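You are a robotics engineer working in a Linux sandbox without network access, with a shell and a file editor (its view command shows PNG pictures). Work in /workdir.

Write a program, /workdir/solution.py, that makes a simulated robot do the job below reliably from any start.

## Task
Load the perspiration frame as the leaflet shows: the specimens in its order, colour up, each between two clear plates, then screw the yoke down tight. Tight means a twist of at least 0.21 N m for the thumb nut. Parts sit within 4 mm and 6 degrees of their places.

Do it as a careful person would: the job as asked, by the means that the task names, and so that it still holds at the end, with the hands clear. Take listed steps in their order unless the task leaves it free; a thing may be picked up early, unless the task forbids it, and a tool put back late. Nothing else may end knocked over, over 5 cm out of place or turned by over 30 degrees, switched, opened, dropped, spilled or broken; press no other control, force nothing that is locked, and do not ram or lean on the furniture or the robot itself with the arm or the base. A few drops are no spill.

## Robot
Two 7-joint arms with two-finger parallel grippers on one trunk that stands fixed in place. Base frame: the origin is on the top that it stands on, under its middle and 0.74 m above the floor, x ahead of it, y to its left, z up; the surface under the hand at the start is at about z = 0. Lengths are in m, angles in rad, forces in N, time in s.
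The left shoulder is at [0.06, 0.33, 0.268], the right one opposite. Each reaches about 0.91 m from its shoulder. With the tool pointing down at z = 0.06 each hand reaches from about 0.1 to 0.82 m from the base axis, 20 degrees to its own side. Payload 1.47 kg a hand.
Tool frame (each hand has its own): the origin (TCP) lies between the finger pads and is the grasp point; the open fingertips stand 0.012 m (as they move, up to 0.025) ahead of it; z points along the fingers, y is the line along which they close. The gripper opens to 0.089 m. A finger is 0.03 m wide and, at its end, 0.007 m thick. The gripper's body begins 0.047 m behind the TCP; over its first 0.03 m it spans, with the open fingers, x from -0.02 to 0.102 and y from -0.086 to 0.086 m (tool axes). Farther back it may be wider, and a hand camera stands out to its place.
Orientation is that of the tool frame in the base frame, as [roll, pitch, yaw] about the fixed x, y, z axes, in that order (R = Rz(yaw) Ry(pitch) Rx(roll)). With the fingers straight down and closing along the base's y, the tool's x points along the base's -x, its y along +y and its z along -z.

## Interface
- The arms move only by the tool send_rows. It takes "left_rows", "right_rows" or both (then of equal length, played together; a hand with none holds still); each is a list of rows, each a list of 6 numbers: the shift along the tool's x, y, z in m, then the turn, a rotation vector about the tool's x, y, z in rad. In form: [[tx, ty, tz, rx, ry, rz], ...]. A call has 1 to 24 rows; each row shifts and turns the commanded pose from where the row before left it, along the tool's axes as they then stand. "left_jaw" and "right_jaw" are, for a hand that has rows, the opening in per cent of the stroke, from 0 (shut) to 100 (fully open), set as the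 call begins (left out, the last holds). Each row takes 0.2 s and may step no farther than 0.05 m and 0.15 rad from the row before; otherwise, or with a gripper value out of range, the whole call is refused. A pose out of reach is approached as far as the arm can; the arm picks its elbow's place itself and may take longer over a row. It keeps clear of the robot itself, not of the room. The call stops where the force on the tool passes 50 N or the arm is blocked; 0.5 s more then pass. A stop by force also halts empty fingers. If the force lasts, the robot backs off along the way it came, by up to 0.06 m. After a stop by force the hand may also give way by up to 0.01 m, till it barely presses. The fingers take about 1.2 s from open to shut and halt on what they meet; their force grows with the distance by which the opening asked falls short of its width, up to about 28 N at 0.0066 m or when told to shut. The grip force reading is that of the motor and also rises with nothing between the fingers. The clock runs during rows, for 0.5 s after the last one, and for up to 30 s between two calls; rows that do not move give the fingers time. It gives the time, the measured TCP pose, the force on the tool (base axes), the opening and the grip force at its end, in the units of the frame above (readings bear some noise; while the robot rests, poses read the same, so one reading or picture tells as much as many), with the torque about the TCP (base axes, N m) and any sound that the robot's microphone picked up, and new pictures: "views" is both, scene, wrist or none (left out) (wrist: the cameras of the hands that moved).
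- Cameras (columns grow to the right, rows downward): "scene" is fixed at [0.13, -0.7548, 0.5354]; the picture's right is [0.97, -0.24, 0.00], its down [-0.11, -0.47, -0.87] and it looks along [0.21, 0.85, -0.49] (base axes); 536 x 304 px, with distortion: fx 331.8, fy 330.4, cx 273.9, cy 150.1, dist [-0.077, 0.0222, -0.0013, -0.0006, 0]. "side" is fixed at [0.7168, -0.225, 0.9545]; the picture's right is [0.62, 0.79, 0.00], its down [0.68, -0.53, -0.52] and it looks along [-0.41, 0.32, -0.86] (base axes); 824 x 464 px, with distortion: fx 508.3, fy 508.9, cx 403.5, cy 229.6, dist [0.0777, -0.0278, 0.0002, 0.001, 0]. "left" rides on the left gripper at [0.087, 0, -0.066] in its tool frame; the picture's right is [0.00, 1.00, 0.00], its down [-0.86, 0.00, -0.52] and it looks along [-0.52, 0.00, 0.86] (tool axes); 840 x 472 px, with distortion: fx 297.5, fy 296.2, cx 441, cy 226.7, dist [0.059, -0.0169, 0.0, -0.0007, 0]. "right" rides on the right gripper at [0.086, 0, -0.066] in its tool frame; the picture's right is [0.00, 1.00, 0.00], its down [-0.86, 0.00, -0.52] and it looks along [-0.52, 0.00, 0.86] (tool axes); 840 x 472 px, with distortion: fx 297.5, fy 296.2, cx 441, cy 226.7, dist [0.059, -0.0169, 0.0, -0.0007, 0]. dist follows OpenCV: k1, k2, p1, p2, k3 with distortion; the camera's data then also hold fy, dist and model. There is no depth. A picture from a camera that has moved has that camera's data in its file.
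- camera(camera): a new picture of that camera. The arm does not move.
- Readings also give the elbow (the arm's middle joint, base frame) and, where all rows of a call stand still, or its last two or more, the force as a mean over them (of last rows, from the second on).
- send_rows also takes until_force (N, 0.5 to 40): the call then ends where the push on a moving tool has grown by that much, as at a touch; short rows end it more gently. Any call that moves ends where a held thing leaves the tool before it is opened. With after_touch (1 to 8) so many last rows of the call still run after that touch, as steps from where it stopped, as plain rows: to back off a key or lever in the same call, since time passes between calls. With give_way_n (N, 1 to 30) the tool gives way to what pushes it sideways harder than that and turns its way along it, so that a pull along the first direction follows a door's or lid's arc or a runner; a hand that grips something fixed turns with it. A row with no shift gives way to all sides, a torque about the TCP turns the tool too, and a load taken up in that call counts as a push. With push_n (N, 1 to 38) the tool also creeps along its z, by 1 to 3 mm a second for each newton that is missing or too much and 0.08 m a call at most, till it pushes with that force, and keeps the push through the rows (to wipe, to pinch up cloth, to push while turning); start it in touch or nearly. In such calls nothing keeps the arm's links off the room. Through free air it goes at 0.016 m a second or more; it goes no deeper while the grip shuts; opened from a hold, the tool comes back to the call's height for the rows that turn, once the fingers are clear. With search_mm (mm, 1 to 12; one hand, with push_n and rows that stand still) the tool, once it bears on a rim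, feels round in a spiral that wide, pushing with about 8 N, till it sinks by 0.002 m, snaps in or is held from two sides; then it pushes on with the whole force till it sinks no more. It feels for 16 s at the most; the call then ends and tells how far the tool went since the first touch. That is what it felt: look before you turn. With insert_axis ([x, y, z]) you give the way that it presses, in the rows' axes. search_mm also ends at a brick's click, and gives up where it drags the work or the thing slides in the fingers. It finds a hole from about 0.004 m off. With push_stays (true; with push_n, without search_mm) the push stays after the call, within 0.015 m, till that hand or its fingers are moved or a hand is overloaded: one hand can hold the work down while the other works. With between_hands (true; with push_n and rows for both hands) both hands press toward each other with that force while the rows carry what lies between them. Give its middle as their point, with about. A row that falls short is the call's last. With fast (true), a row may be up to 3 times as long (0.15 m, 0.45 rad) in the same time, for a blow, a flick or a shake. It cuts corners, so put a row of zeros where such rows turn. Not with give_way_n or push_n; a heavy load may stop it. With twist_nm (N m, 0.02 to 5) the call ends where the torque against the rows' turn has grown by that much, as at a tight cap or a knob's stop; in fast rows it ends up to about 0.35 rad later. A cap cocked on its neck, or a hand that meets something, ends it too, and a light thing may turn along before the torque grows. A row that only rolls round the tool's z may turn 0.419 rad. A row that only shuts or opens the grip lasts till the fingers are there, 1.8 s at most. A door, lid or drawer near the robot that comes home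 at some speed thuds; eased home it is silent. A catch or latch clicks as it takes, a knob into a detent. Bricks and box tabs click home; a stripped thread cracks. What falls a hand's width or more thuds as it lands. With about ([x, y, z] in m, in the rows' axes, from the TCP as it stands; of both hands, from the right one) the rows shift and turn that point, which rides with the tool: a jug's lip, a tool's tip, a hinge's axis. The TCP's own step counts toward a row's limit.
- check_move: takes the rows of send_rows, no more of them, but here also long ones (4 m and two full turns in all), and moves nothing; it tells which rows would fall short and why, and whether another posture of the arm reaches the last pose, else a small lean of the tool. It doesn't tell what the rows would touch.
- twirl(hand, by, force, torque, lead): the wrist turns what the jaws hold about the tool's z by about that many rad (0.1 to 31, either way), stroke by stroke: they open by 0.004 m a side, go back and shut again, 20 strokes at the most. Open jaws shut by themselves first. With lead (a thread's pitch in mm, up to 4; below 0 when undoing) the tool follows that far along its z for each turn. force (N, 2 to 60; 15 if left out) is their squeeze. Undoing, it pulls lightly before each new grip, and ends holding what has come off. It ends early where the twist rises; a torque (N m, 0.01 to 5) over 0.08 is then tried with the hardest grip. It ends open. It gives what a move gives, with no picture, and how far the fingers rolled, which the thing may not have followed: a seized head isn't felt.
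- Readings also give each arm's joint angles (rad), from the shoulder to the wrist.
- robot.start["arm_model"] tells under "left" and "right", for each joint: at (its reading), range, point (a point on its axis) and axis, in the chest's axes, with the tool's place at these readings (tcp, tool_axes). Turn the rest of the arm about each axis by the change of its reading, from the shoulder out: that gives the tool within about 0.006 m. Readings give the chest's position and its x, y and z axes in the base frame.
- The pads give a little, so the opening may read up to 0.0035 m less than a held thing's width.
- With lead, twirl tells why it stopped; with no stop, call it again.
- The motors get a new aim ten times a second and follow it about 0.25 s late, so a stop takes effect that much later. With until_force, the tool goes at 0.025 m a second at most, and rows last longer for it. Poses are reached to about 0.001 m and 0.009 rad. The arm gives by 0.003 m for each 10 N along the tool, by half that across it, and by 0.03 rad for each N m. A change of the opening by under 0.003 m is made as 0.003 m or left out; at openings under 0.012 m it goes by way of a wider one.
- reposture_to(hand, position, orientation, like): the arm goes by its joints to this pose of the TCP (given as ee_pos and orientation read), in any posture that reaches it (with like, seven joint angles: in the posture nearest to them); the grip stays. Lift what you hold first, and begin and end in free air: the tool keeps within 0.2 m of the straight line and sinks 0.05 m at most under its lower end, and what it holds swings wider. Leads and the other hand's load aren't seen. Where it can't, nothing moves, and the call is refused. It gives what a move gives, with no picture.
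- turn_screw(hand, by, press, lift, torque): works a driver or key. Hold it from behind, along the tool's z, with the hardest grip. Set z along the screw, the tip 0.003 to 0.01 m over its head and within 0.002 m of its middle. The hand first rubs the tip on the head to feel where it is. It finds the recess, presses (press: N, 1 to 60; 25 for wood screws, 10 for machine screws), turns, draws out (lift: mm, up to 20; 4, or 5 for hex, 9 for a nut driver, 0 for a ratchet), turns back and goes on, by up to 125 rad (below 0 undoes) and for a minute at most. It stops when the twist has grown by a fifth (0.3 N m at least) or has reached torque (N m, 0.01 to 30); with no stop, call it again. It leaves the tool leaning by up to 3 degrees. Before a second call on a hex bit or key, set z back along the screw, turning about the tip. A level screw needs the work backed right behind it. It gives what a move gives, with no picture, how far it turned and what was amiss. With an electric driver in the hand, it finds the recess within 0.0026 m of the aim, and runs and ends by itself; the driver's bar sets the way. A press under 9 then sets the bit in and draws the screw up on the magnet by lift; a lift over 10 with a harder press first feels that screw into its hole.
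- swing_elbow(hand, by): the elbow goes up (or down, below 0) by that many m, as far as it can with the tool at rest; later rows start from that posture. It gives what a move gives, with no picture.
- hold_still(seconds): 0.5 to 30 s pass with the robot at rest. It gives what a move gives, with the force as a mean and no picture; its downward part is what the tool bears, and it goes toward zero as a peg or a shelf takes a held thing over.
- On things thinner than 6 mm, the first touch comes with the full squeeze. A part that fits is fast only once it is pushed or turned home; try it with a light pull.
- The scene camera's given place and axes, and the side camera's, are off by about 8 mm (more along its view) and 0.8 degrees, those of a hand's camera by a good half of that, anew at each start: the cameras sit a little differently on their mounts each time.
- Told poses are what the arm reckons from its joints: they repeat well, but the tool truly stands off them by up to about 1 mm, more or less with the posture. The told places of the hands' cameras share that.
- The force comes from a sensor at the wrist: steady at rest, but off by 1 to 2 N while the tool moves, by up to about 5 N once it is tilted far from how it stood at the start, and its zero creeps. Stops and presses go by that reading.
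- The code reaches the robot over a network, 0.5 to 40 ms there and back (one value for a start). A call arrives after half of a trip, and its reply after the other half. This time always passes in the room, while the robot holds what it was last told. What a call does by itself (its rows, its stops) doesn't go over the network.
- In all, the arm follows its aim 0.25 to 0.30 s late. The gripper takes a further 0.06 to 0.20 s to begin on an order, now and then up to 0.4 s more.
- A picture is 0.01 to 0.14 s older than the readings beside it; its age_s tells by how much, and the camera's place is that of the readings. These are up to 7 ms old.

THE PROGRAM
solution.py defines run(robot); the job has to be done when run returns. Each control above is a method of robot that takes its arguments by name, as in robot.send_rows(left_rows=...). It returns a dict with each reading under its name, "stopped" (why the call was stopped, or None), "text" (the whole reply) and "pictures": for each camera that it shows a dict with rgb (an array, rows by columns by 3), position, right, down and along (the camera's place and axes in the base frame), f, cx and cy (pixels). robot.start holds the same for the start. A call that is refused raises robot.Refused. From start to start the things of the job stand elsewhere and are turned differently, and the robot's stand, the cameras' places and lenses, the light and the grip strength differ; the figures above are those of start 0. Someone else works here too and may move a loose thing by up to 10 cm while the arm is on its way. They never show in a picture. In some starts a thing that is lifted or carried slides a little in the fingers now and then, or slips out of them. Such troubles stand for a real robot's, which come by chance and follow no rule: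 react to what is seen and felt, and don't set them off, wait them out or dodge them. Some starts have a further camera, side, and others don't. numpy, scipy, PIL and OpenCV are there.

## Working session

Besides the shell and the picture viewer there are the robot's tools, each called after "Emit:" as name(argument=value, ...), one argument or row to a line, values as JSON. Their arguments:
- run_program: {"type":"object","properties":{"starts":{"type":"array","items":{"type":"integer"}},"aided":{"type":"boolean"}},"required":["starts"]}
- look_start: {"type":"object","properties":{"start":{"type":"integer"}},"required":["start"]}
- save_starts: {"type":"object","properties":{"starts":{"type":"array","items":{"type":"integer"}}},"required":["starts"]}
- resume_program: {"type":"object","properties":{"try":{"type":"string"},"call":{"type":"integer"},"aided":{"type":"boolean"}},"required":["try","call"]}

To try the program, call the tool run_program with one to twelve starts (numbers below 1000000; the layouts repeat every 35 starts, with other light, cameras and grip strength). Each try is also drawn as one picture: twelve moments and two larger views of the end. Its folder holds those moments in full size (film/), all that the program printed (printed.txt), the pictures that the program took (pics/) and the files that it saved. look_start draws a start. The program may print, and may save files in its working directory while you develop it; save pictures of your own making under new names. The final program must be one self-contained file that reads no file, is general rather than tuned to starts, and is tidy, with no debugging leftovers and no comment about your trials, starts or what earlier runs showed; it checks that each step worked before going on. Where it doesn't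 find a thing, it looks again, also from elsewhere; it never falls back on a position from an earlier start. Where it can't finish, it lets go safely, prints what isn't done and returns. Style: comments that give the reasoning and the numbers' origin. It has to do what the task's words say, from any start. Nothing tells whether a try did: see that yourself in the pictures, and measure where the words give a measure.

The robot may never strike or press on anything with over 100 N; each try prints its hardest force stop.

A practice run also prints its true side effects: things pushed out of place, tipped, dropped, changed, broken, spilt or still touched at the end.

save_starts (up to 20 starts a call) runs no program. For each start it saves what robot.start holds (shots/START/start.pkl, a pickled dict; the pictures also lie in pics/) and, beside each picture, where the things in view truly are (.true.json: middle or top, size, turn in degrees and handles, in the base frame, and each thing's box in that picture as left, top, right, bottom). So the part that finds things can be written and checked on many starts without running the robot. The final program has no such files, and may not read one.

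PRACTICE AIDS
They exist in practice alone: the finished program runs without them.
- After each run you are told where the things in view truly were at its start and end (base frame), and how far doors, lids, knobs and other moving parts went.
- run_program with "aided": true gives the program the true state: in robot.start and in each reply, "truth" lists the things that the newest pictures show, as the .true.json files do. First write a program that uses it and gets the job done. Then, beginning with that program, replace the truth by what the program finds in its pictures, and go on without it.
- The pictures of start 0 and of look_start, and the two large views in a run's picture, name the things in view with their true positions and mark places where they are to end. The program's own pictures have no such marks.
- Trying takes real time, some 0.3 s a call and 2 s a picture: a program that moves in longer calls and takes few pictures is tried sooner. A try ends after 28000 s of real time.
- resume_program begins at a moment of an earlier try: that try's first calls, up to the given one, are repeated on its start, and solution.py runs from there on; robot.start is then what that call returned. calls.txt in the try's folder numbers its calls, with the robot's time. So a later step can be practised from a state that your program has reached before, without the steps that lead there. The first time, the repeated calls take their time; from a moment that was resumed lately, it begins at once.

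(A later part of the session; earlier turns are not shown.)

Emit:
run_program(
  starts=[73,94,39,80,36,37,40,41,42,43,44,46],
  aided=true,
)

```text
start 73: the program ran to its end; ended at 1409 s after 768 calls; force stops 0; side effects: none; picture: runs/045_start73/film.png
truly, at the start (base frame, m): frame base middle [0.28, -0.232, 0.045], turned -180.0 degrees; acrylic plate middle [0.178, -0.001, 0.015], turned -5.0 degrees; webbing specimen middle [0.251, -0.529, 0.013], turned 15.0 degrees; acrylic plate middle [0.185, 0.089, 0.015], turned -5.0 degrees; webbing specimen middle [0.214, -0.388, 0.013], turned 15.0 degrees; acrylic plate middle [0.193, 0.178, 0.015], turned -5.0 degrees; webbing specimen middle [0.269, -0.6, 0.013], turned 15.0 degrees; acrylic plate middle [0.44, 0.122, 0.015], turned -9.0 degrees; webbing specimen middle [0.233, -0.458, 0.013], turned 15.0 degrees; acrylic plate middle [0.454, 0.211, 0.015], turned -9.0 degrees; pressure plate middle [0.426, 0.034, 0.023], turned -9.0 degrees; yoke bar middle [0.447, -0.242, 0.004], turned 100.0 degrees; thumb nut middle [0.403, -0.491, 0.008], turned -144.0 degrees; thumb nut middle [0.23, -0.089, 0.008], turned -85.0 degrees; plate rest middle [0.44, 0.122, 0.006], turned -99.0 degrees; plate rest middle [0.242, -0.494, 0.006], turned -75.0 degrees
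truly, at the end (base frame, m): frame base middle [0.292, -0.208, 0.045], turned 162.0 degrees; acrylic plate middle [0.292, -0.208, 0.031], turned -18.0 degrees; webbing specimen middle [0.294, -0.21, 0.02], turned 162.0 degrees; acrylic plate middle [0.293, -0.209, 0.024], turned -18.0 degrees; webbing specimen middle [0.293, -0.209, 0.028], turned 162.0 degrees; acrylic plate middle [0.292, -0.208, 0.046], turned -18.0 degrees; webbing specimen middle [0.293, -0.208, 0.035], turned 162.0 degrees; acrylic plate middle [0.293, -0.209, 0.016], turned -18.0 degrees; webbing specimen middle [0.293, -0.208, 0.042], turned 162.0 degrees; acrylic plate middle [0.293, -0.208, 0.039], turned -18.0 degrees; pressure plate middle [0.292, -0.208, 0.06], turned -18.0 degrees; yoke bar middle [0.292, -0.208, 0.075], turned 162.0 degrees; thumb nut middle [0.352, -0.227, 0.087], turned 71.0 degrees; thumb nut middle [0.233, -0.189, 0.086], turned -172.0 degrees; plate rest middle [0.242, -0.494, 0.006], turned -75.0 degrees
the blue specimen has slipped out of the fingers; looking again
the yellow specimen has slipped out of the fingers; looking again
the thumb nut has slipped out of the fingers; looking again
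DONE
real 916

start 94: the program ran to its end; ended at 1539 s after 815 calls; force stops 0; side effects: none; picture: runs/045_start94/film.png
truly, at the start (base frame, m): frame base middle [0.207, -0.19, 0.045], turned 176.0 degrees; acrylic plate middle [0.154, -0.024, 0.015], turned -9.0 degrees; webbing specimen middle [0.258, -0.482, 0.013], turned -21.0 degrees; acrylic plate middle [0.168, 0.064, 0.015], turned -9.0 degrees; webbing specimen middle [0.309, -0.345, 0.013], turned -21.0 degrees; acrylic plate middle [0.182, 0.153, 0.015], turned -9.0 degrees; webbing specimen middle [0.232, -0.55, 0.013], turned -21.0 degrees; acrylic plate middle [0.459, 0.083, 0.015], turned 3.0 degrees; webbing specimen middle [0.283, -0.414, 0.013], turned -21.0 degrees; acrylic plate middle [0.454, 0.173, 0.015], turned 3.0 degrees; pressure plate middle [0.455, -0.023, 0.023], turned 61.0 degrees; yoke bar middle [0.408, -0.237, 0.004], turned -94.0 degrees; thumb nut middle [0.443, -0.375, 0.008], turned -89.0 degrees; thumb nut middle [0.411, -0.531, 0.008], turned -4.0 degrees; plate rest middle [0.27, -0.448, 0.006], turned -111.0 degrees; plate rest middle [0.459, 0.083, 0.006], turned -87.0 degrees
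truly, at the end (base frame, m): frame base middle [0.273, -0.141, 0.045], turned -153.0 degrees; acrylic plate middle [0.273, -0.14, 0.039], turned 27.0 degrees; webbing specimen middle [0.275, -0.14, 0.02], turned -153.0 degrees; acrylic plate middle [0.275, -0.141, 0.024], turned -153.0 degrees; webbing specimen middle [0.276, -0.143, 0.028], turned 27.0 degrees; acrylic plate middle [0.273, -0.14, 0.046], turned 27.0 degrees; webbing specimen middle [0.273, -0.139, 0.035], turned 28.0 degrees; acrylic plate middle [0.274, -0.141, 0.031], turned 28.0 degrees; webbing specimen middle [0.273, -0.14, 0.042], turned 28.0 degrees; acrylic plate middle [0.274, -0.141, 0.016], turned 27.0 degrees; pressure plate middle [0.273, -0.141, 0.06], turned 28.0 degrees; yoke bar middle [0.273, -0.141, 0.074], turned 27.0 degrees; thumb nut middle [0.329, -0.112, 0.086], turned 91.0 degrees; thumb nut middle [0.218, -0.169, 0.086], turned 12.0 degrees; plate rest middle [0.27, -0.448, 0.006], turned -111.0 degrees
the red specimen has slipped out of the fingers; looking again
the clear plate has slipped out of the fingers; looking again
the clear plate has slipped out of the fingers; looking again
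the clear plate has slipped out of the fingers; looking again
DONE
real 1016

start 39: the program ran to its end; ended at 1752 s after 880 calls; force stops 0; side effects: none; picture: runs/045_start39/film.png
truly, at the start (base frame, m): frame base middle [0.525, -0.111, 0.045], turned 104.0 degrees; acrylic plate middle [0.372, -0.099, 0.015], turned 109.0 degrees; webbing specimen middle [0.818, -0.094, 0.013], turned 108.0 degrees; acrylic plate middle [0.287, -0.128, 0.015], turned 109.0 degrees; webbing specimen middle [0.679, -0.138, 0.013], turned 108.0 degrees; acrylic plate middle [0.202, -0.157, 0.015], turned 109.0 degrees; webbing specimen middle [0.887, -0.071, 0.013], turned 108.0 degrees; acrylic plate middle [0.263, 0.129, 0.015], turned 90.0 degrees; webbing specimen middle [0.748, -0.116, 0.013], turned 108.0 degrees; acrylic plate middle [0.173, 0.13, 0.015], turned 90.0 degrees; pressure plate middle [0.353, 0.129, 0.023], turned 90.0 degrees; yoke bar middle [0.542, 0.041, 0.004], turned -163.0 degrees; thumb nut middle [0.723, 0.037, 0.008], turned -1.0 degrees; thumb nut middle [0.637, 0.123, 0.008], turned 28.0 degrees; plate rest middle [0.287, -0.128, 0.006], turned 19.0 degrees; plate rest middle [0.263, 0.129, 0.006], turned 0.0 degrees
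truly, at the end (base frame, m): frame base middle [0.525, -0.111, 0.045], turned 104.0 degrees; acrylic plate middle [0.524, -0.11, 0.031], turned 104.0 degrees; webbing specimen middle [0.526, -0.11, 0.02], turned 103.0 degrees; acrylic plate middle [0.525, -0.109, 0.016], turned 104.0 degrees; webbing specimen middle [0.526, -0.111, 0.028], turned 104.0 degrees; acrylic plate middle [0.525, -0.11, 0.046], turned 104.0 degrees; webbing specimen middle [0.525, -0.11, 0.035], turned 103.0 degrees; acrylic plate middle [0.525, -0.11, 0.024], turned 104.0 degrees; webbing specimen middle [0.526, -0.111, 0.042], turned 104.0 degrees; acrylic plate middle [0.526, -0.111, 0.039], turned 104.0 degrees; pressure plate middle [0.525, -0.11, 0.059], turned 104.0 degrees; yoke bar middle [0.525, -0.111, 0.074], turned 104.0 degrees; thumb nut middle [0.539, -0.171, 0.086], turned 98.0 degrees; thumb nut middle [0.51, -0.05, 0.086], turned 11.0 degrees; leaflet middle [0.64, 0.272, 0.133], turned 2.0 degrees
DONE
real 1176

start 80: the program ran to its end; ended at 1746 s after 861 calls; force stops 0; side effects: none; picture: runs/045_start80/film.png
truly, at the start (base frame, m): frame base middle [0.458, -0.153, 0.045], turned -7.0 degrees; acrylic plate middle [0.284, -0.118, 0.015], turned 79.0 degrees; webbing specimen middle [0.761, -0.065, 0.013], turned 90.0 degrees; acrylic plate middle [0.195, -0.101, 0.015], turned 79.0 degrees; webbing specimen middle [0.615, -0.065, 0.013], turned 90.0 degrees; acrylic plate middle [0.107, -0.085, 0.015], turned 79.0 degrees; webbing specimen middle [0.834, -0.065, 0.013], turned 90.0 degrees; acrylic plate middle [0.204, 0.119, 0.015], turned 92.0 degrees; webbing specimen middle [0.688, -0.065, 0.013], turned 90.0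 degrees; acrylic plate middle [0.114, 0.117, 0.015], turned 92.0 degrees; pressure plate middle [0.312, 0.111, 0.023], turned 73.0 degrees; yoke bar middle [0.477, 0.079, 0.004], turned -166.0 degrees; thumb nut middle [0.676, 0.124, 0.008], turned 117.0 degrees; thumb nut middle [0.606, -0.203, 0.008], turned -19.0 degrees; leaflet middle [0.578, 0.299, 0.133], turned -1.0 degrees; plate rest middle [0.204, 0.119, 0.006], turned 2.0 degrees
truly, at the end (base frame, m): frame base middle [0.458, -0.153, 0.045], turned -7.0 degrees; acrylic plate middle [0.457, -0.154, 0.031], turned 173.0 degrees; webbing specimen middle [0.46, -0.153, 0.02], turned 173.0 degrees; acrylic plate middle [0.459, -0.154, 0.016], turned -7.0 degrees; webbing specimen middle [0.459, -0.153, 0.028], turned 173.0 degrees; acrylic plate middle [0.458, -0.154, 0.039], turned 173.0 degrees; webbing specimen middle [0.458, -0.153, 0.035], turned 173.0 degrees; acrylic plate middle [0.458, -0.153, 0.024], turned -7.0 degrees; webbing specimen middle [0.458, -0.152, 0.042], turned 173.0 degrees; acrylic plate middle [0.459, -0.153, 0.046], turned 173.0 degrees; pressure plate middle [0.458, -0.153, 0.06], turned 173.0 degrees; yoke bar middle [0.457, -0.153, 0.074], turned 173.0 degrees; thumb nut middle [0.396, -0.146, 0.086], turned -73.0 degrees; thumb nut middle [0.52, -0.161, 0.087], turned -121.0 degrees; leaflet middle [0.578, 0.299, 0.133], turned -1.0 degrees
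the clear plate has slipped out of the fingers; looking again
the pressure plate has slipped out of the fingers; looking again
DONE
real 1219

start 36: the program ran to its end; ended at 1563 s after 737 calls; force stops 0; side effects: none; picture: runs/045_start36/film.png
truly, at the start (base frame, m): frame base middle [0.188, -0.008, 0.045], turned 87.0 degrees; acrylic plate middle [0.213, 0.177, 0.015], turned -3.0 degrees; webbing specimen middle [0.296, -0.299, 0.013], turned -22.0 degrees; acrylic plate middle [0.217, 0.267, 0.015], turned -3.0 degrees; webbing specimen middle [0.35, -0.163, 0.013], turned -22.0 degrees; acrylic plate middle [0.221, 0.357, 0.015], turned -3.0 degrees; webbing specimen middle [0.269, -0.366, 0.013], turned -22.0 degrees; acrylic plate middle [0.464, 0.308, 0.015], turned -7.0 degrees; webbing specimen middle [0.323, -0.231, 0.013], turned -22.0 degrees; acrylic plate middle [0.475, 0.397, 0.015], turned -7.0 degrees; pressure plate middle [0.453, 0.219, 0.023], turned -7.0 degrees; yoke bar middle [0.327, 0.045, 0.004], turned 37.0 degrees; thumb nut middle [0.472, -0.193, 0.008], turned 40.0 degrees; thumb nut middle [0.446, -0.045, 0.008], turned -6.0 degrees; plate rest middle [0.31, -0.265, 0.006], turned -112.0 degrees; leaflet middle [0.643, -0.036, 0.133], turned -89.0 degrees
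truly, at the end (base frame, m): frame base middle [0.188, -0.008, 0.045], turned 86.0 degrees; acrylic plate middle [0.188, -0.007, 0.031], turned -93.0 degrees; webbing specimen middle [0.189, -0.009, 0.02], turned 86.0 degrees; acrylic plate middle [0.188, -0.008, 0.039], turned -94.0 degrees; webbing specimen middle [0.189, -0.008, 0.028], turned -93.0 degrees; acrylic plate middle [0.189, -0.009, 0.046], turned -94.0 degrees; webbing specimen middle [0.189, -0.008, 0.035], turned -93.0 degrees; acrylic plate middle [0.189, -0.008, 0.024], turned -93.0 degrees; webbing specimen middle [0.188, -0.009, 0.042], turned 87.0 degrees; acrylic plate middle [0.189, -0.008, 0.016], turned -93.0 degrees; pressure plate middle [0.189, -0.007, 0.06], turned -93.0 degrees; yoke bar middle [0.188, -0.007, 0.074], turned 87.0 degrees; thumb nut middle [0.184, -0.07, 0.086], turned -152.0 degrees; thumb nut middle [0.192, 0.054, 0.086], turned -38.0 degrees
DONE
real 1023

start 37: the program ran to its end; ended at 1395 s after 782 calls; force stops 0; side effects: none; picture: runs/045_start37/film.png
truly, at the start (base frame, m): frame base middle [0.18, 0.108, 0.045], turned 54.0 degrees; acrylic plate middle [0.204, 0.298, 0.015], turned 2.0 degrees; webbing specimen middle [0.247, -0.205, 0.013], turned -12.0 degrees; acrylic plate middle [0.201, 0.388, 0.015], turned 2.0 degrees; webbing specimen middle [0.277, -0.062, 0.013], turned -12.0 degrees; acrylic plate middle [0.199, 0.478, 0.015], turned 2.0 degrees; webbing specimen middle [0.232, -0.277, 0.013], turned -12.0 degrees; acrylic plate middle [0.461, 0.376, 0.015], turned -3.0 degrees; webbing specimen middle [0.262, -0.134, 0.013], turned -12.0 degrees; acrylic plate middle [0.466, 0.466, 0.015], turned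 -3.0 degrees; pressure plate middle [0.456, 0.286, 0.023], turned -3.0 degrees; yoke bar middle [0.438, -0.199, 0.004], turned 151.0 degrees; thumb nut middle [0.361, 0.175, 0.008], turned 137.0 degrees; thumb nut middle [0.452, 0.083, 0.008], turned -11.0 degrees; leaflet middle [0.653, 0.062, 0.133], turned -87.0 degrees; plate rest middle [0.254, -0.17, 0.006], turned -102.0 degrees
truly, at the end (base frame, m): frame base middle [0.18, 0.108, 0.045], turned 54.0 degrees; acrylic plate middle [0.181, 0.108, 0.046], turned 54.0 degrees; webbing specimen middle [0.182, 0.108, 0.02], turned 54.0 degrees; acrylic plate middle [0.181, 0.108, 0.039], turned 54.0 degrees; webbing specimen middle [0.181, 0.108, 0.028], turned 54.0 degrees; acrylic plate middle [0.181, 0.108, 0.031], turned -125.0 degrees; webbing specimen middle [0.18, 0.108, 0.035], turned -126.0 degrees; acrylic plate middle [0.18, 0.107, 0.024], turned 55.0 degrees; webbing specimen middle [0.181, 0.107, 0.042], turned 54.0 degrees; acrylic plate middle [0.181, 0.108, 0.016], turned 54.0 degrees; pressure plate middle [0.181, 0.108, 0.06], turned -126.0 degrees; yoke bar middle [0.181, 0.108, 0.074], turned 54.0 degrees; thumb nut middle [0.144, 0.057, 0.086], turned -62.0 degrees; thumb nut middle [0.216, 0.159, 0.086], turned -95.0 degrees
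DONE
real 906

start 40: the program ran to its end; ended at 209 s after 192 calls; force stops 0; side effects: pf red is still touched; picture: runs/045_start40/film.png
truly, at the start (base frame, m): frame base middle [0.401, 0.126, 0.045], turned -179.0 degrees; acrylic plate middle [0.212, 0.216, 0.015], turned -3.0 degrees; webbing specimen middle [0.221, -0.245, 0.013], turned -24.0 degrees; acrylic plate middle [0.217, 0.306, 0.015], turned -3.0 degrees; webbing specimen middle [0.28, -0.111, 0.013], turned -24.0 degrees; acrylic plate middle [0.222, 0.396, 0.015], turned -3.0 degrees; webbing specimen middle [0.192, -0.312, 0.013], turned -24.0 degrees; acrylic plate middle [0.44, 0.376, 0.015], turned -7.0 degrees; webbing specimen middle [0.251, -0.178, 0.013], turned -24.0 degrees; acrylic plate middle [0.45, 0.465, 0.015], turned -7.0 degrees; pressure plate middle [0.429, 0.286, 0.023], turned -7.0 degrees; yoke bar middle [0.443, -0.061, 0.004], turned -10.0 degrees; thumb nut middle [0.113, 0.079, 0.008], turned -80.0 degrees; thumb nut middle [0.418, -0.198, 0.008], turned -78.0 degrees; plate rest middle [0.44, 0.376, 0.006], turned -97.0 degrees; leaflet middle [0.648, -0.045, 0.133], turned -93.0 degrees
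truly, at the end (base frame, m): frame base middle [0.401, 0.126, 0.045], turned -179.0 degrees; acrylic plate middle [0.212, 0.216, 0.015], turned -3.0 degrees; webbing specimen middle [0.221, -0.244, 0.114], turned -23.0 degrees; acrylic plate middle [0.217, 0.306, 0.015], turned -3.0 degrees; webbing specimen middle [0.28, -0.111, 0.013], turned -24.0 degrees; acrylic plate middle [0.222, 0.396, 0.015], turned -3.0 degrees; webbing specimen middle [0.192, -0.312, 0.013], turned -24.0 degrees; acrylic plate middle [0.44, 0.376, 0.015], turned -7.0 degrees; webbing specimen middle [0.251, -0.178, 0.013], turned -24.0 degrees; acrylic plate middle [0.401, 0.126, 0.017], turned 2.0 degrees; pressure plate middle [0.429, 0.286, 0.023], turned -7.0 degrees; yoke bar middle [0.443, -0.061, 0.004], turned -10.0 degrees; thumb nut middle [0.113, 0.079, 0.008], turned -80.0 degrees; thumb nut middle [0.418, -0.198, 0.008], turned -78.0 degrees; plate rest middle [0.236, -0.212, 0.006], turned -114.0 degrees
the left hand falls short; looking again
the left hand falls short; looking again
the left hand falls short; looking again
the left hand falls short; looking again
the left hand falls short; looking again
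TROUBLE the left hand falls short
real 249
The left hand stays where it is: the left hand falls short

start 41: the program ran to its end; ended at 332 s after 251 calls; force stops 0; side effects: pf yellow is still touched; picture: runs/045_start41/film.png
truly, at the start (base frame, m): frame base middle [0.276, 0.166, 0.045], turned -169.0 degrees; acrylic plate middle [0.242, 0.382, 0.015], turned 19.0 degrees; webbing specimen middle [0.202, -0.15, 0.013], turned -9.0 degrees; acrylic plate middle [0.213, 0.467, 0.015], turned 19.0 degrees; webbing specimen middle [0.225, -0.005, 0.013], turned -9.0 degrees; acrylic plate middle [0.184, 0.552, 0.015], turned 19.0 degrees; webbing specimen middle [0.191, -0.222, 0.013], turned -9.0 degrees; acrylic plate middle [0.411, 0.501, 0.015], turned 18.0 degrees; webbing specimen middle [0.214, -0.078, 0.013], turned -9.0 degrees; acrylic plate middle [0.382, 0.586, 0.015], turned 18.0 degrees; pressure plate middle [0.439, 0.416, 0.023], turned 18.0 degrees; yoke bar middle [0.351, -0.188, 0.004], turned 91.0 degrees; thumb nut middle [0.423, 0.138, 0.008], turned -49.0 degrees; thumb nut middle [0.324, 0.044, 0.008], turned -58.0 degrees; leaflet middle [0.585, 0.122, 0.133], turned -90.0 degrees
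truly, at the end (base frame, m): frame base middle [0.276, 0.166, 0.045], turned -169.0 degrees; acrylic plate middle [0.242, 0.382, 0.015], turned 19.0 degrees; webbing specimen middle [0.276, 0.166, 0.02], turned 12.0 degrees; acrylic plate middle [0.213, 0.467, 0.015], turned 19.0 degrees; webbing specimen middle [0.277, 0.166, 0.028], turned 11.0 degrees; acrylic plate middle [0.276, 0.166, 0.031], turned -169.0 degrees; webbing specimen middle [0.19, -0.222, 0.061], turned -9.0 degrees; acrylic plate middle [0.276, 0.165, 0.024], turned 12.0 degrees; webbing specimen middle [0.214, -0.078, 0.013], turned -9.0 degrees; acrylic plate middle [0.276, 0.166, 0.017], turned 11.0 degrees; pressure plate middle [0.439, 0.416, 0.023], turned 18.0 degrees; yoke bar middle [0.351, -0.188, 0.004], turned 91.0 degrees; thumb nut middle [0.423, 0.138, 0.008], turned -49.0 degrees; thumb nut middle [0.324, 0.044, 0.008], turned -58.0 degrees; plate rest middle [0.208, -0.114, 0.006], turned -99.0 degrees
the left hand falls short; looking again
the left hand falls short; looking again
the left hand falls short; looking again
the left hand falls short; looking again
the left hand falls short; looking again
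TROUBLE the left hand falls short
real 258
The left hand stays where it is: the left hand falls short

start 42: the program ran to its end; ended at 1284 s after 811 calls; force stops 1, the hardest at 50 N; side effects: none; picture: runs/045_start42/film.png
truly, at the start (base frame, m): frame base middle [0.262, 0.098, 0.045], turned -99.0 degrees; acrylic plate middle [0.212, 0.258, 0.015], turned -5.0 degrees; webbing specimen middle [0.299, -0.257, 0.013], turned -4.0 degrees; acrylic plate middle [0.219, 0.348, 0.015], turned -5.0 degrees; webbing specimen middle [0.308, -0.111, 0.013], turned -4.0 degrees; acrylic plate middle [0.227, 0.437, 0.015], turned -5.0 degrees; webbing specimen middle [0.294, -0.33, 0.013], turned -4.0 degrees; acrylic plate middle [0.459, 0.378, 0.015], turned 1.0 degrees; webbing specimen middle [0.304, -0.184, 0.013], turned -4.0 degrees; acrylic plate middle [0.456, 0.468, 0.015], turned 1.0 degrees; pressure plate middle [0.461, 0.288, 0.023], turned 1.0 degrees; yoke bar middle [0.474, -0.273, 0.004], turned -140.0 degrees; thumb nut middle [0.189, -0.056, 0.008], turned -79.0 degrees; thumb nut middle [0.397, -0.123, 0.008], turned -43.0 degrees; leaflet middle [0.653, 0.052, 0.133], turned -87.0 degrees; plate rest middle [0.219, 0.348, 0.006], turned -95.0 degrees
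truly, at the end (base frame, m): frame base middle [0.26, 0.099, 0.045], turned -98.0 degrees; acrylic plate middle [0.212, 0.258, 0.015], turned -5.0 degrees; webbing specimen middle [0.299, -0.257, 0.013], turned -4.0 degrees; acrylic plate middle [0.219, 0.348, 0.015], turned -5.0 degrees; webbing specimen middle [0.308, -0.111, 0.013], turned -4.0 degrees; acrylic plate middle [0.227, 0.437, 0.015], turned -5.0 degrees; webbing specimen middle [0.294, -0.33, 0.013], turned -4.0 degrees; acrylic plate middle [0.396, 0.07, 0.003], turned -97.0 degrees; webbing specimen middle [0.304, -0.184, 0.013], turned -4.0 degrees; acrylic plate middle [0.26, 0.13, 0.04], turned -64.0 degrees; pressure plate middle [0.461, 0.288, 0.023], turned 1.0 degrees; yoke bar middle [0.474, -0.273, 0.004], turned -140.0 degrees; thumb nut middle [0.189, -0.056, 0.008], turned -79.0 degrees; thumb nut middle [0.397, -0.123, 0.008], turned -43.0 degrees
the clear plate has slipped out of the fingers; looking again
the clear plate has slipped out of the fingers; looking again
stopped in row 4 (right hand): the force on the tool passed its limit at 50 N (the readings are from after the stop); the commanded pose is now the measured one; looking again
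the clear plate doesn't go into the frame; looking again
the clear plate doesn't go into the frame; looking again
the clear plate doesn't go into the frame; looking again
the clear plate has slipped out of the fingers; looking again
TROUBLE the clear plate doesn't go into the frame
real 731

start 43: the program ran to its end; ended at 1149 s after 617 calls; force stops 0; side effects: none; picture: runs/045_start43/film.png
truly, at the start (base frame, m): frame base middle [0.383, 0.189, 0.045], turned 114.0 degrees; acrylic plate middle [0.295, 0.385, 0.015], turned 12.0 degrees; webbing specimen middle [0.308, -0.11, 0.013], turned 4.0 degrees; acrylic plate middle [0.276, 0.473, 0.015], turned 12.0 degrees; webbing specimen middle [0.298, 0.036, 0.013], turned 4.0 degrees; acrylic plate middle [0.256, 0.561, 0.015], turned 12.0 degrees; webbing specimen middle [0.313, -0.183, 0.013], turned 4.0 degrees; acrylic plate middle [0.455, 0.481, 0.015], turned 3.0 degrees; webbing specimen middle [0.303, -0.037, 0.013], turned 4.0 degrees; acrylic plate middle [0.45, 0.571, 0.015], turned 3.0 degrees; pressure plate middle [0.459, 0.391, 0.023], turned 3.0 degrees; yoke bar middle [0.432, -0.157, 0.004], turned -78.0 degrees; thumb nut middle [0.224, 0.112, 0.008], turned -153.0 degrees; thumb nut middle [0.508, 0.062, 0.008], turned -113.0 degrees; plate rest middle [0.455, 0.481, 0.006], turned -87.0 degrees; leaflet middle [0.655, 0.2, 0.133], turned -90.0 degrees
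truly, at the end (base frame, m): frame base middle [0.383, 0.189, 0.045], turned 114.0 degrees; acrylic plate middle [0.382, 0.19, 0.046], turned -67.0 degrees; webbing specimen middle [0.384, 0.189, 0.02], turned 113.0 degrees; acrylic plate middle [0.383, 0.189, 0.039], turned -67.0 degrees; webbing specimen middle [0.383, 0.189, 0.028], turned 113.0 degrees; acrylic plate middle [0.383, 0.19, 0.031], turned -67.0 degrees; webbing specimen middle [0.383, 0.19, 0.035], turned 113.0 degrees; acrylic plate middle [0.384, 0.189, 0.024], turned -67.0 degrees; webbing specimen middle [0.383, 0.19, 0.042], turned 113.0 degrees; acrylic plate middle [0.384, 0.188, 0.016], turned -66.0 degrees; pressure plate middle [0.384, 0.188, 0.06], turned -66.0 degrees; yoke bar middle [0.383, 0.189, 0.074], turned -66.0 degrees; thumb nut middle [0.408, 0.131, 0.087], turned 78.0 degrees; thumb nut middle [0.358, 0.246, 0.086], turned -10.0 degrees; plate rest middle [0.276, 0.473, 0.006], turned -78.0 degrees; plate rest middle [0.455, 0.481, 0.006], turned -87.0 degrees
DONE
real 750

start 44: the program ran to its end; ended at 1291 s after 695 calls; force stops 0; side effects: none; picture: runs/045_start44/film.png
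truly, at the start (base frame, m): frame base middle [0.317, 0.195, 0.045], turned 79.0 degrees; acrylic plate middle [0.308, 0.41, 0.015], turned 27.0 degrees; webbing specimen middle [0.192, -0.137, 0.013], turned -8.0 degrees; acrylic plate middle [0.267, 0.49, 0.015], turned 27.0 degrees; webbing specimen middle [0.212, 0.007, 0.013], turned -8.0 degrees; acrylic plate middle [0.227, 0.571, 0.015], turned 27.0 degrees; webbing specimen middle [0.182, -0.21, 0.013], turned -8.0 degrees; acrylic plate middle [0.476, 0.452, 0.015], turned -5.0 degrees; webbing specimen middle [0.202, -0.065, 0.013], turned -8.0 degrees; acrylic plate middle [0.483, 0.542, 0.015], turned -5.0 degrees; pressure plate middle [0.452, 0.347, 0.023], turned 174.0 degrees; yoke bar middle [0.445, -0.214, 0.004], turned 174.0 degrees; thumb nut middle [0.495, 0.165, 0.008], turned 11.0 degrees; thumb nut middle [0.467, 0.241, 0.008], turned 10.0 degrees; leaflet middle [0.639, 0.12, 0.133], turned -90.0 degrees; plate rest middle [0.267, 0.49, 0.006], turned -63.0 degrees
truly, at the end (base frame, m): frame base middle [0.317, 0.195, 0.045], turned 80.0 degrees; acrylic plate middle [0.317, 0.196, 0.046], turned 80.0 degrees; webbing specimen middle [0.317, 0.195, 0.02], turned 80.0 degrees; acrylic plate middle [0.317, 0.195, 0.039], turned -100.0 degrees; webbing specimen middle [0.317, 0.195, 0.028], turned 79.0 degrees; acrylic plate middle [0.317, 0.195, 0.031], turned -101.0 degrees; webbing specimen middle [0.317, 0.195, 0.035], turned 80.0 degrees; acrylic plate middle [0.317, 0.195, 0.016], turned -101.0 degrees; webbing specimen middle [0.318, 0.195, 0.042], turned 80.0 degrees; acrylic plate middle [0.317, 0.196, 0.024], turned -100.0 degrees; pressure plate middle [0.317, 0.195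, 0.06], turned 79.0 degrees; yoke bar middle [0.317, 0.196, 0.074], turned -100.0 degrees; thumb nut middle [0.328, 0.256, 0.086], turned 99.0 degrees; thumb nut middle [0.306, 0.134, 0.086], turned 151.0 degrees; plate rest middle [0.267, 0.49, 0.006], turned -63.0 degrees; plate rest middle [0.476, 0.453, 0.006], turned -95.0 degrees
the left hand falls short; looking again
the frame isn't where it was; looking again
DONE
real 842

start 46: the program ran to its end; ended at 1480 s after 805 calls; force stops 0; side effects: none; picture: runs/045_start46/film.png
truly, at the start (base frame, m): frame base middle [0.173, 0.093, 0.045], turned -23.0 degrees; acrylic plate middle [0.215, 0.311, 0.015], turned -7.0 degrees; webbing specimen middle [0.21, -0.248, 0.013], turned -20.0 degrees; acrylic plate middle [0.226, 0.4, 0.015], turned -7.0 degrees; webbing specimen middle [0.261, -0.111, 0.013], turned -20.0 degrees; acrylic plate middle [0.236, 0.489, 0.015], turned -7.0 degrees; webbing specimen middle [0.185, -0.316, 0.013], turned -20.0 degrees; acrylic plate middle [0.452, 0.404, 0.015], turned 1.0 degrees; webbing specimen middle [0.236, -0.18, 0.013], turned -20.0 degrees; acrylic plate middle [0.45, 0.494, 0.015], turned 1.0 degrees; pressure plate middle [0.454, 0.314, 0.023], turned 1.0 degrees; yoke bar middle [0.438, 0.043, 0.004], turned 145.0 degrees; thumb nut middle [0.345, -0.214, 0.008], turned -178.0 degrees; thumb nut middle [0.46, -0.107, 0.008], turned 40.0 degrees; leaflet middle [0.653, -0.006, 0.133], turned -86.0 degrees; plate rest middle [0.452, 0.404, 0.006], turned -89.0 degrees
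truly, at the end (base frame, m): frame base middle [0.173, 0.094, 0.045], turned -23.0 degrees; acrylic plate middle [0.173, 0.094, 0.046], turned -23.0 degrees; webbing specimen middle [0.174, 0.094, 0.02], turned -23.0 degrees; acrylic plate middle [0.173, 0.093, 0.039], turned -23.0 degrees; webbing specimen middle [0.174, 0.092, 0.028], turned 156.0 degrees; acrylic plate middle [0.174, 0.093, 0.031], turned -24.0 degrees; webbing specimen middle [0.173, 0.094, 0.035], turned -20.0 degrees; acrylic plate middle [0.174, 0.093, 0.024], turned -24.0 degrees; webbing specimen middle [0.173, 0.093, 0.042], turned -23.0 degrees; acrylic plate middle [0.174, 0.094, 0.016], turned -23.0 degrees; pressure plate middle [0.173, 0.093, 0.06], turned -23.0 degrees; yoke bar middle [0.174, 0.093, 0.074], turned 157.0 degrees; thumb nut middle [0.231, 0.069, 0.086], turned -49.0 degrees; thumb nut middle [0.116, 0.118, 0.086], turned -3.0 degrees
the clear plate has slipped out of the fingers; looking again
the left hand falls short; looking again
the yellow specimen has slipped out of the fingers; looking again
DONE
real 953
```

```bash
cd /workdir; ls runs | tail -30; wc -l dev/p*.py; cp -r dev /tmp/dev_bak_9
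```

```text
038_start64
039_start0
039_start56
039_start61
040_start102
040_start22
040_start39
040_start73
040_start85
040_start91
040_start94
040_start96
040_start98
040_start99
041_start73
042_start73
043_start39
044_start39
045_start36
045_start37
045_start39
045_start40
045_start41
045_start42
045_start43
045_start44
045_start46
045_start73
045_start80
045_start94
   658 dev/p1_core.py
    71 dev/p2a_view.py
   286 dev/p2b_find.py
   161 dev/p2c_fit.py
   134 dev/p2d_fallen.py
  1163 dev/p3_job.py
  2473 total
```

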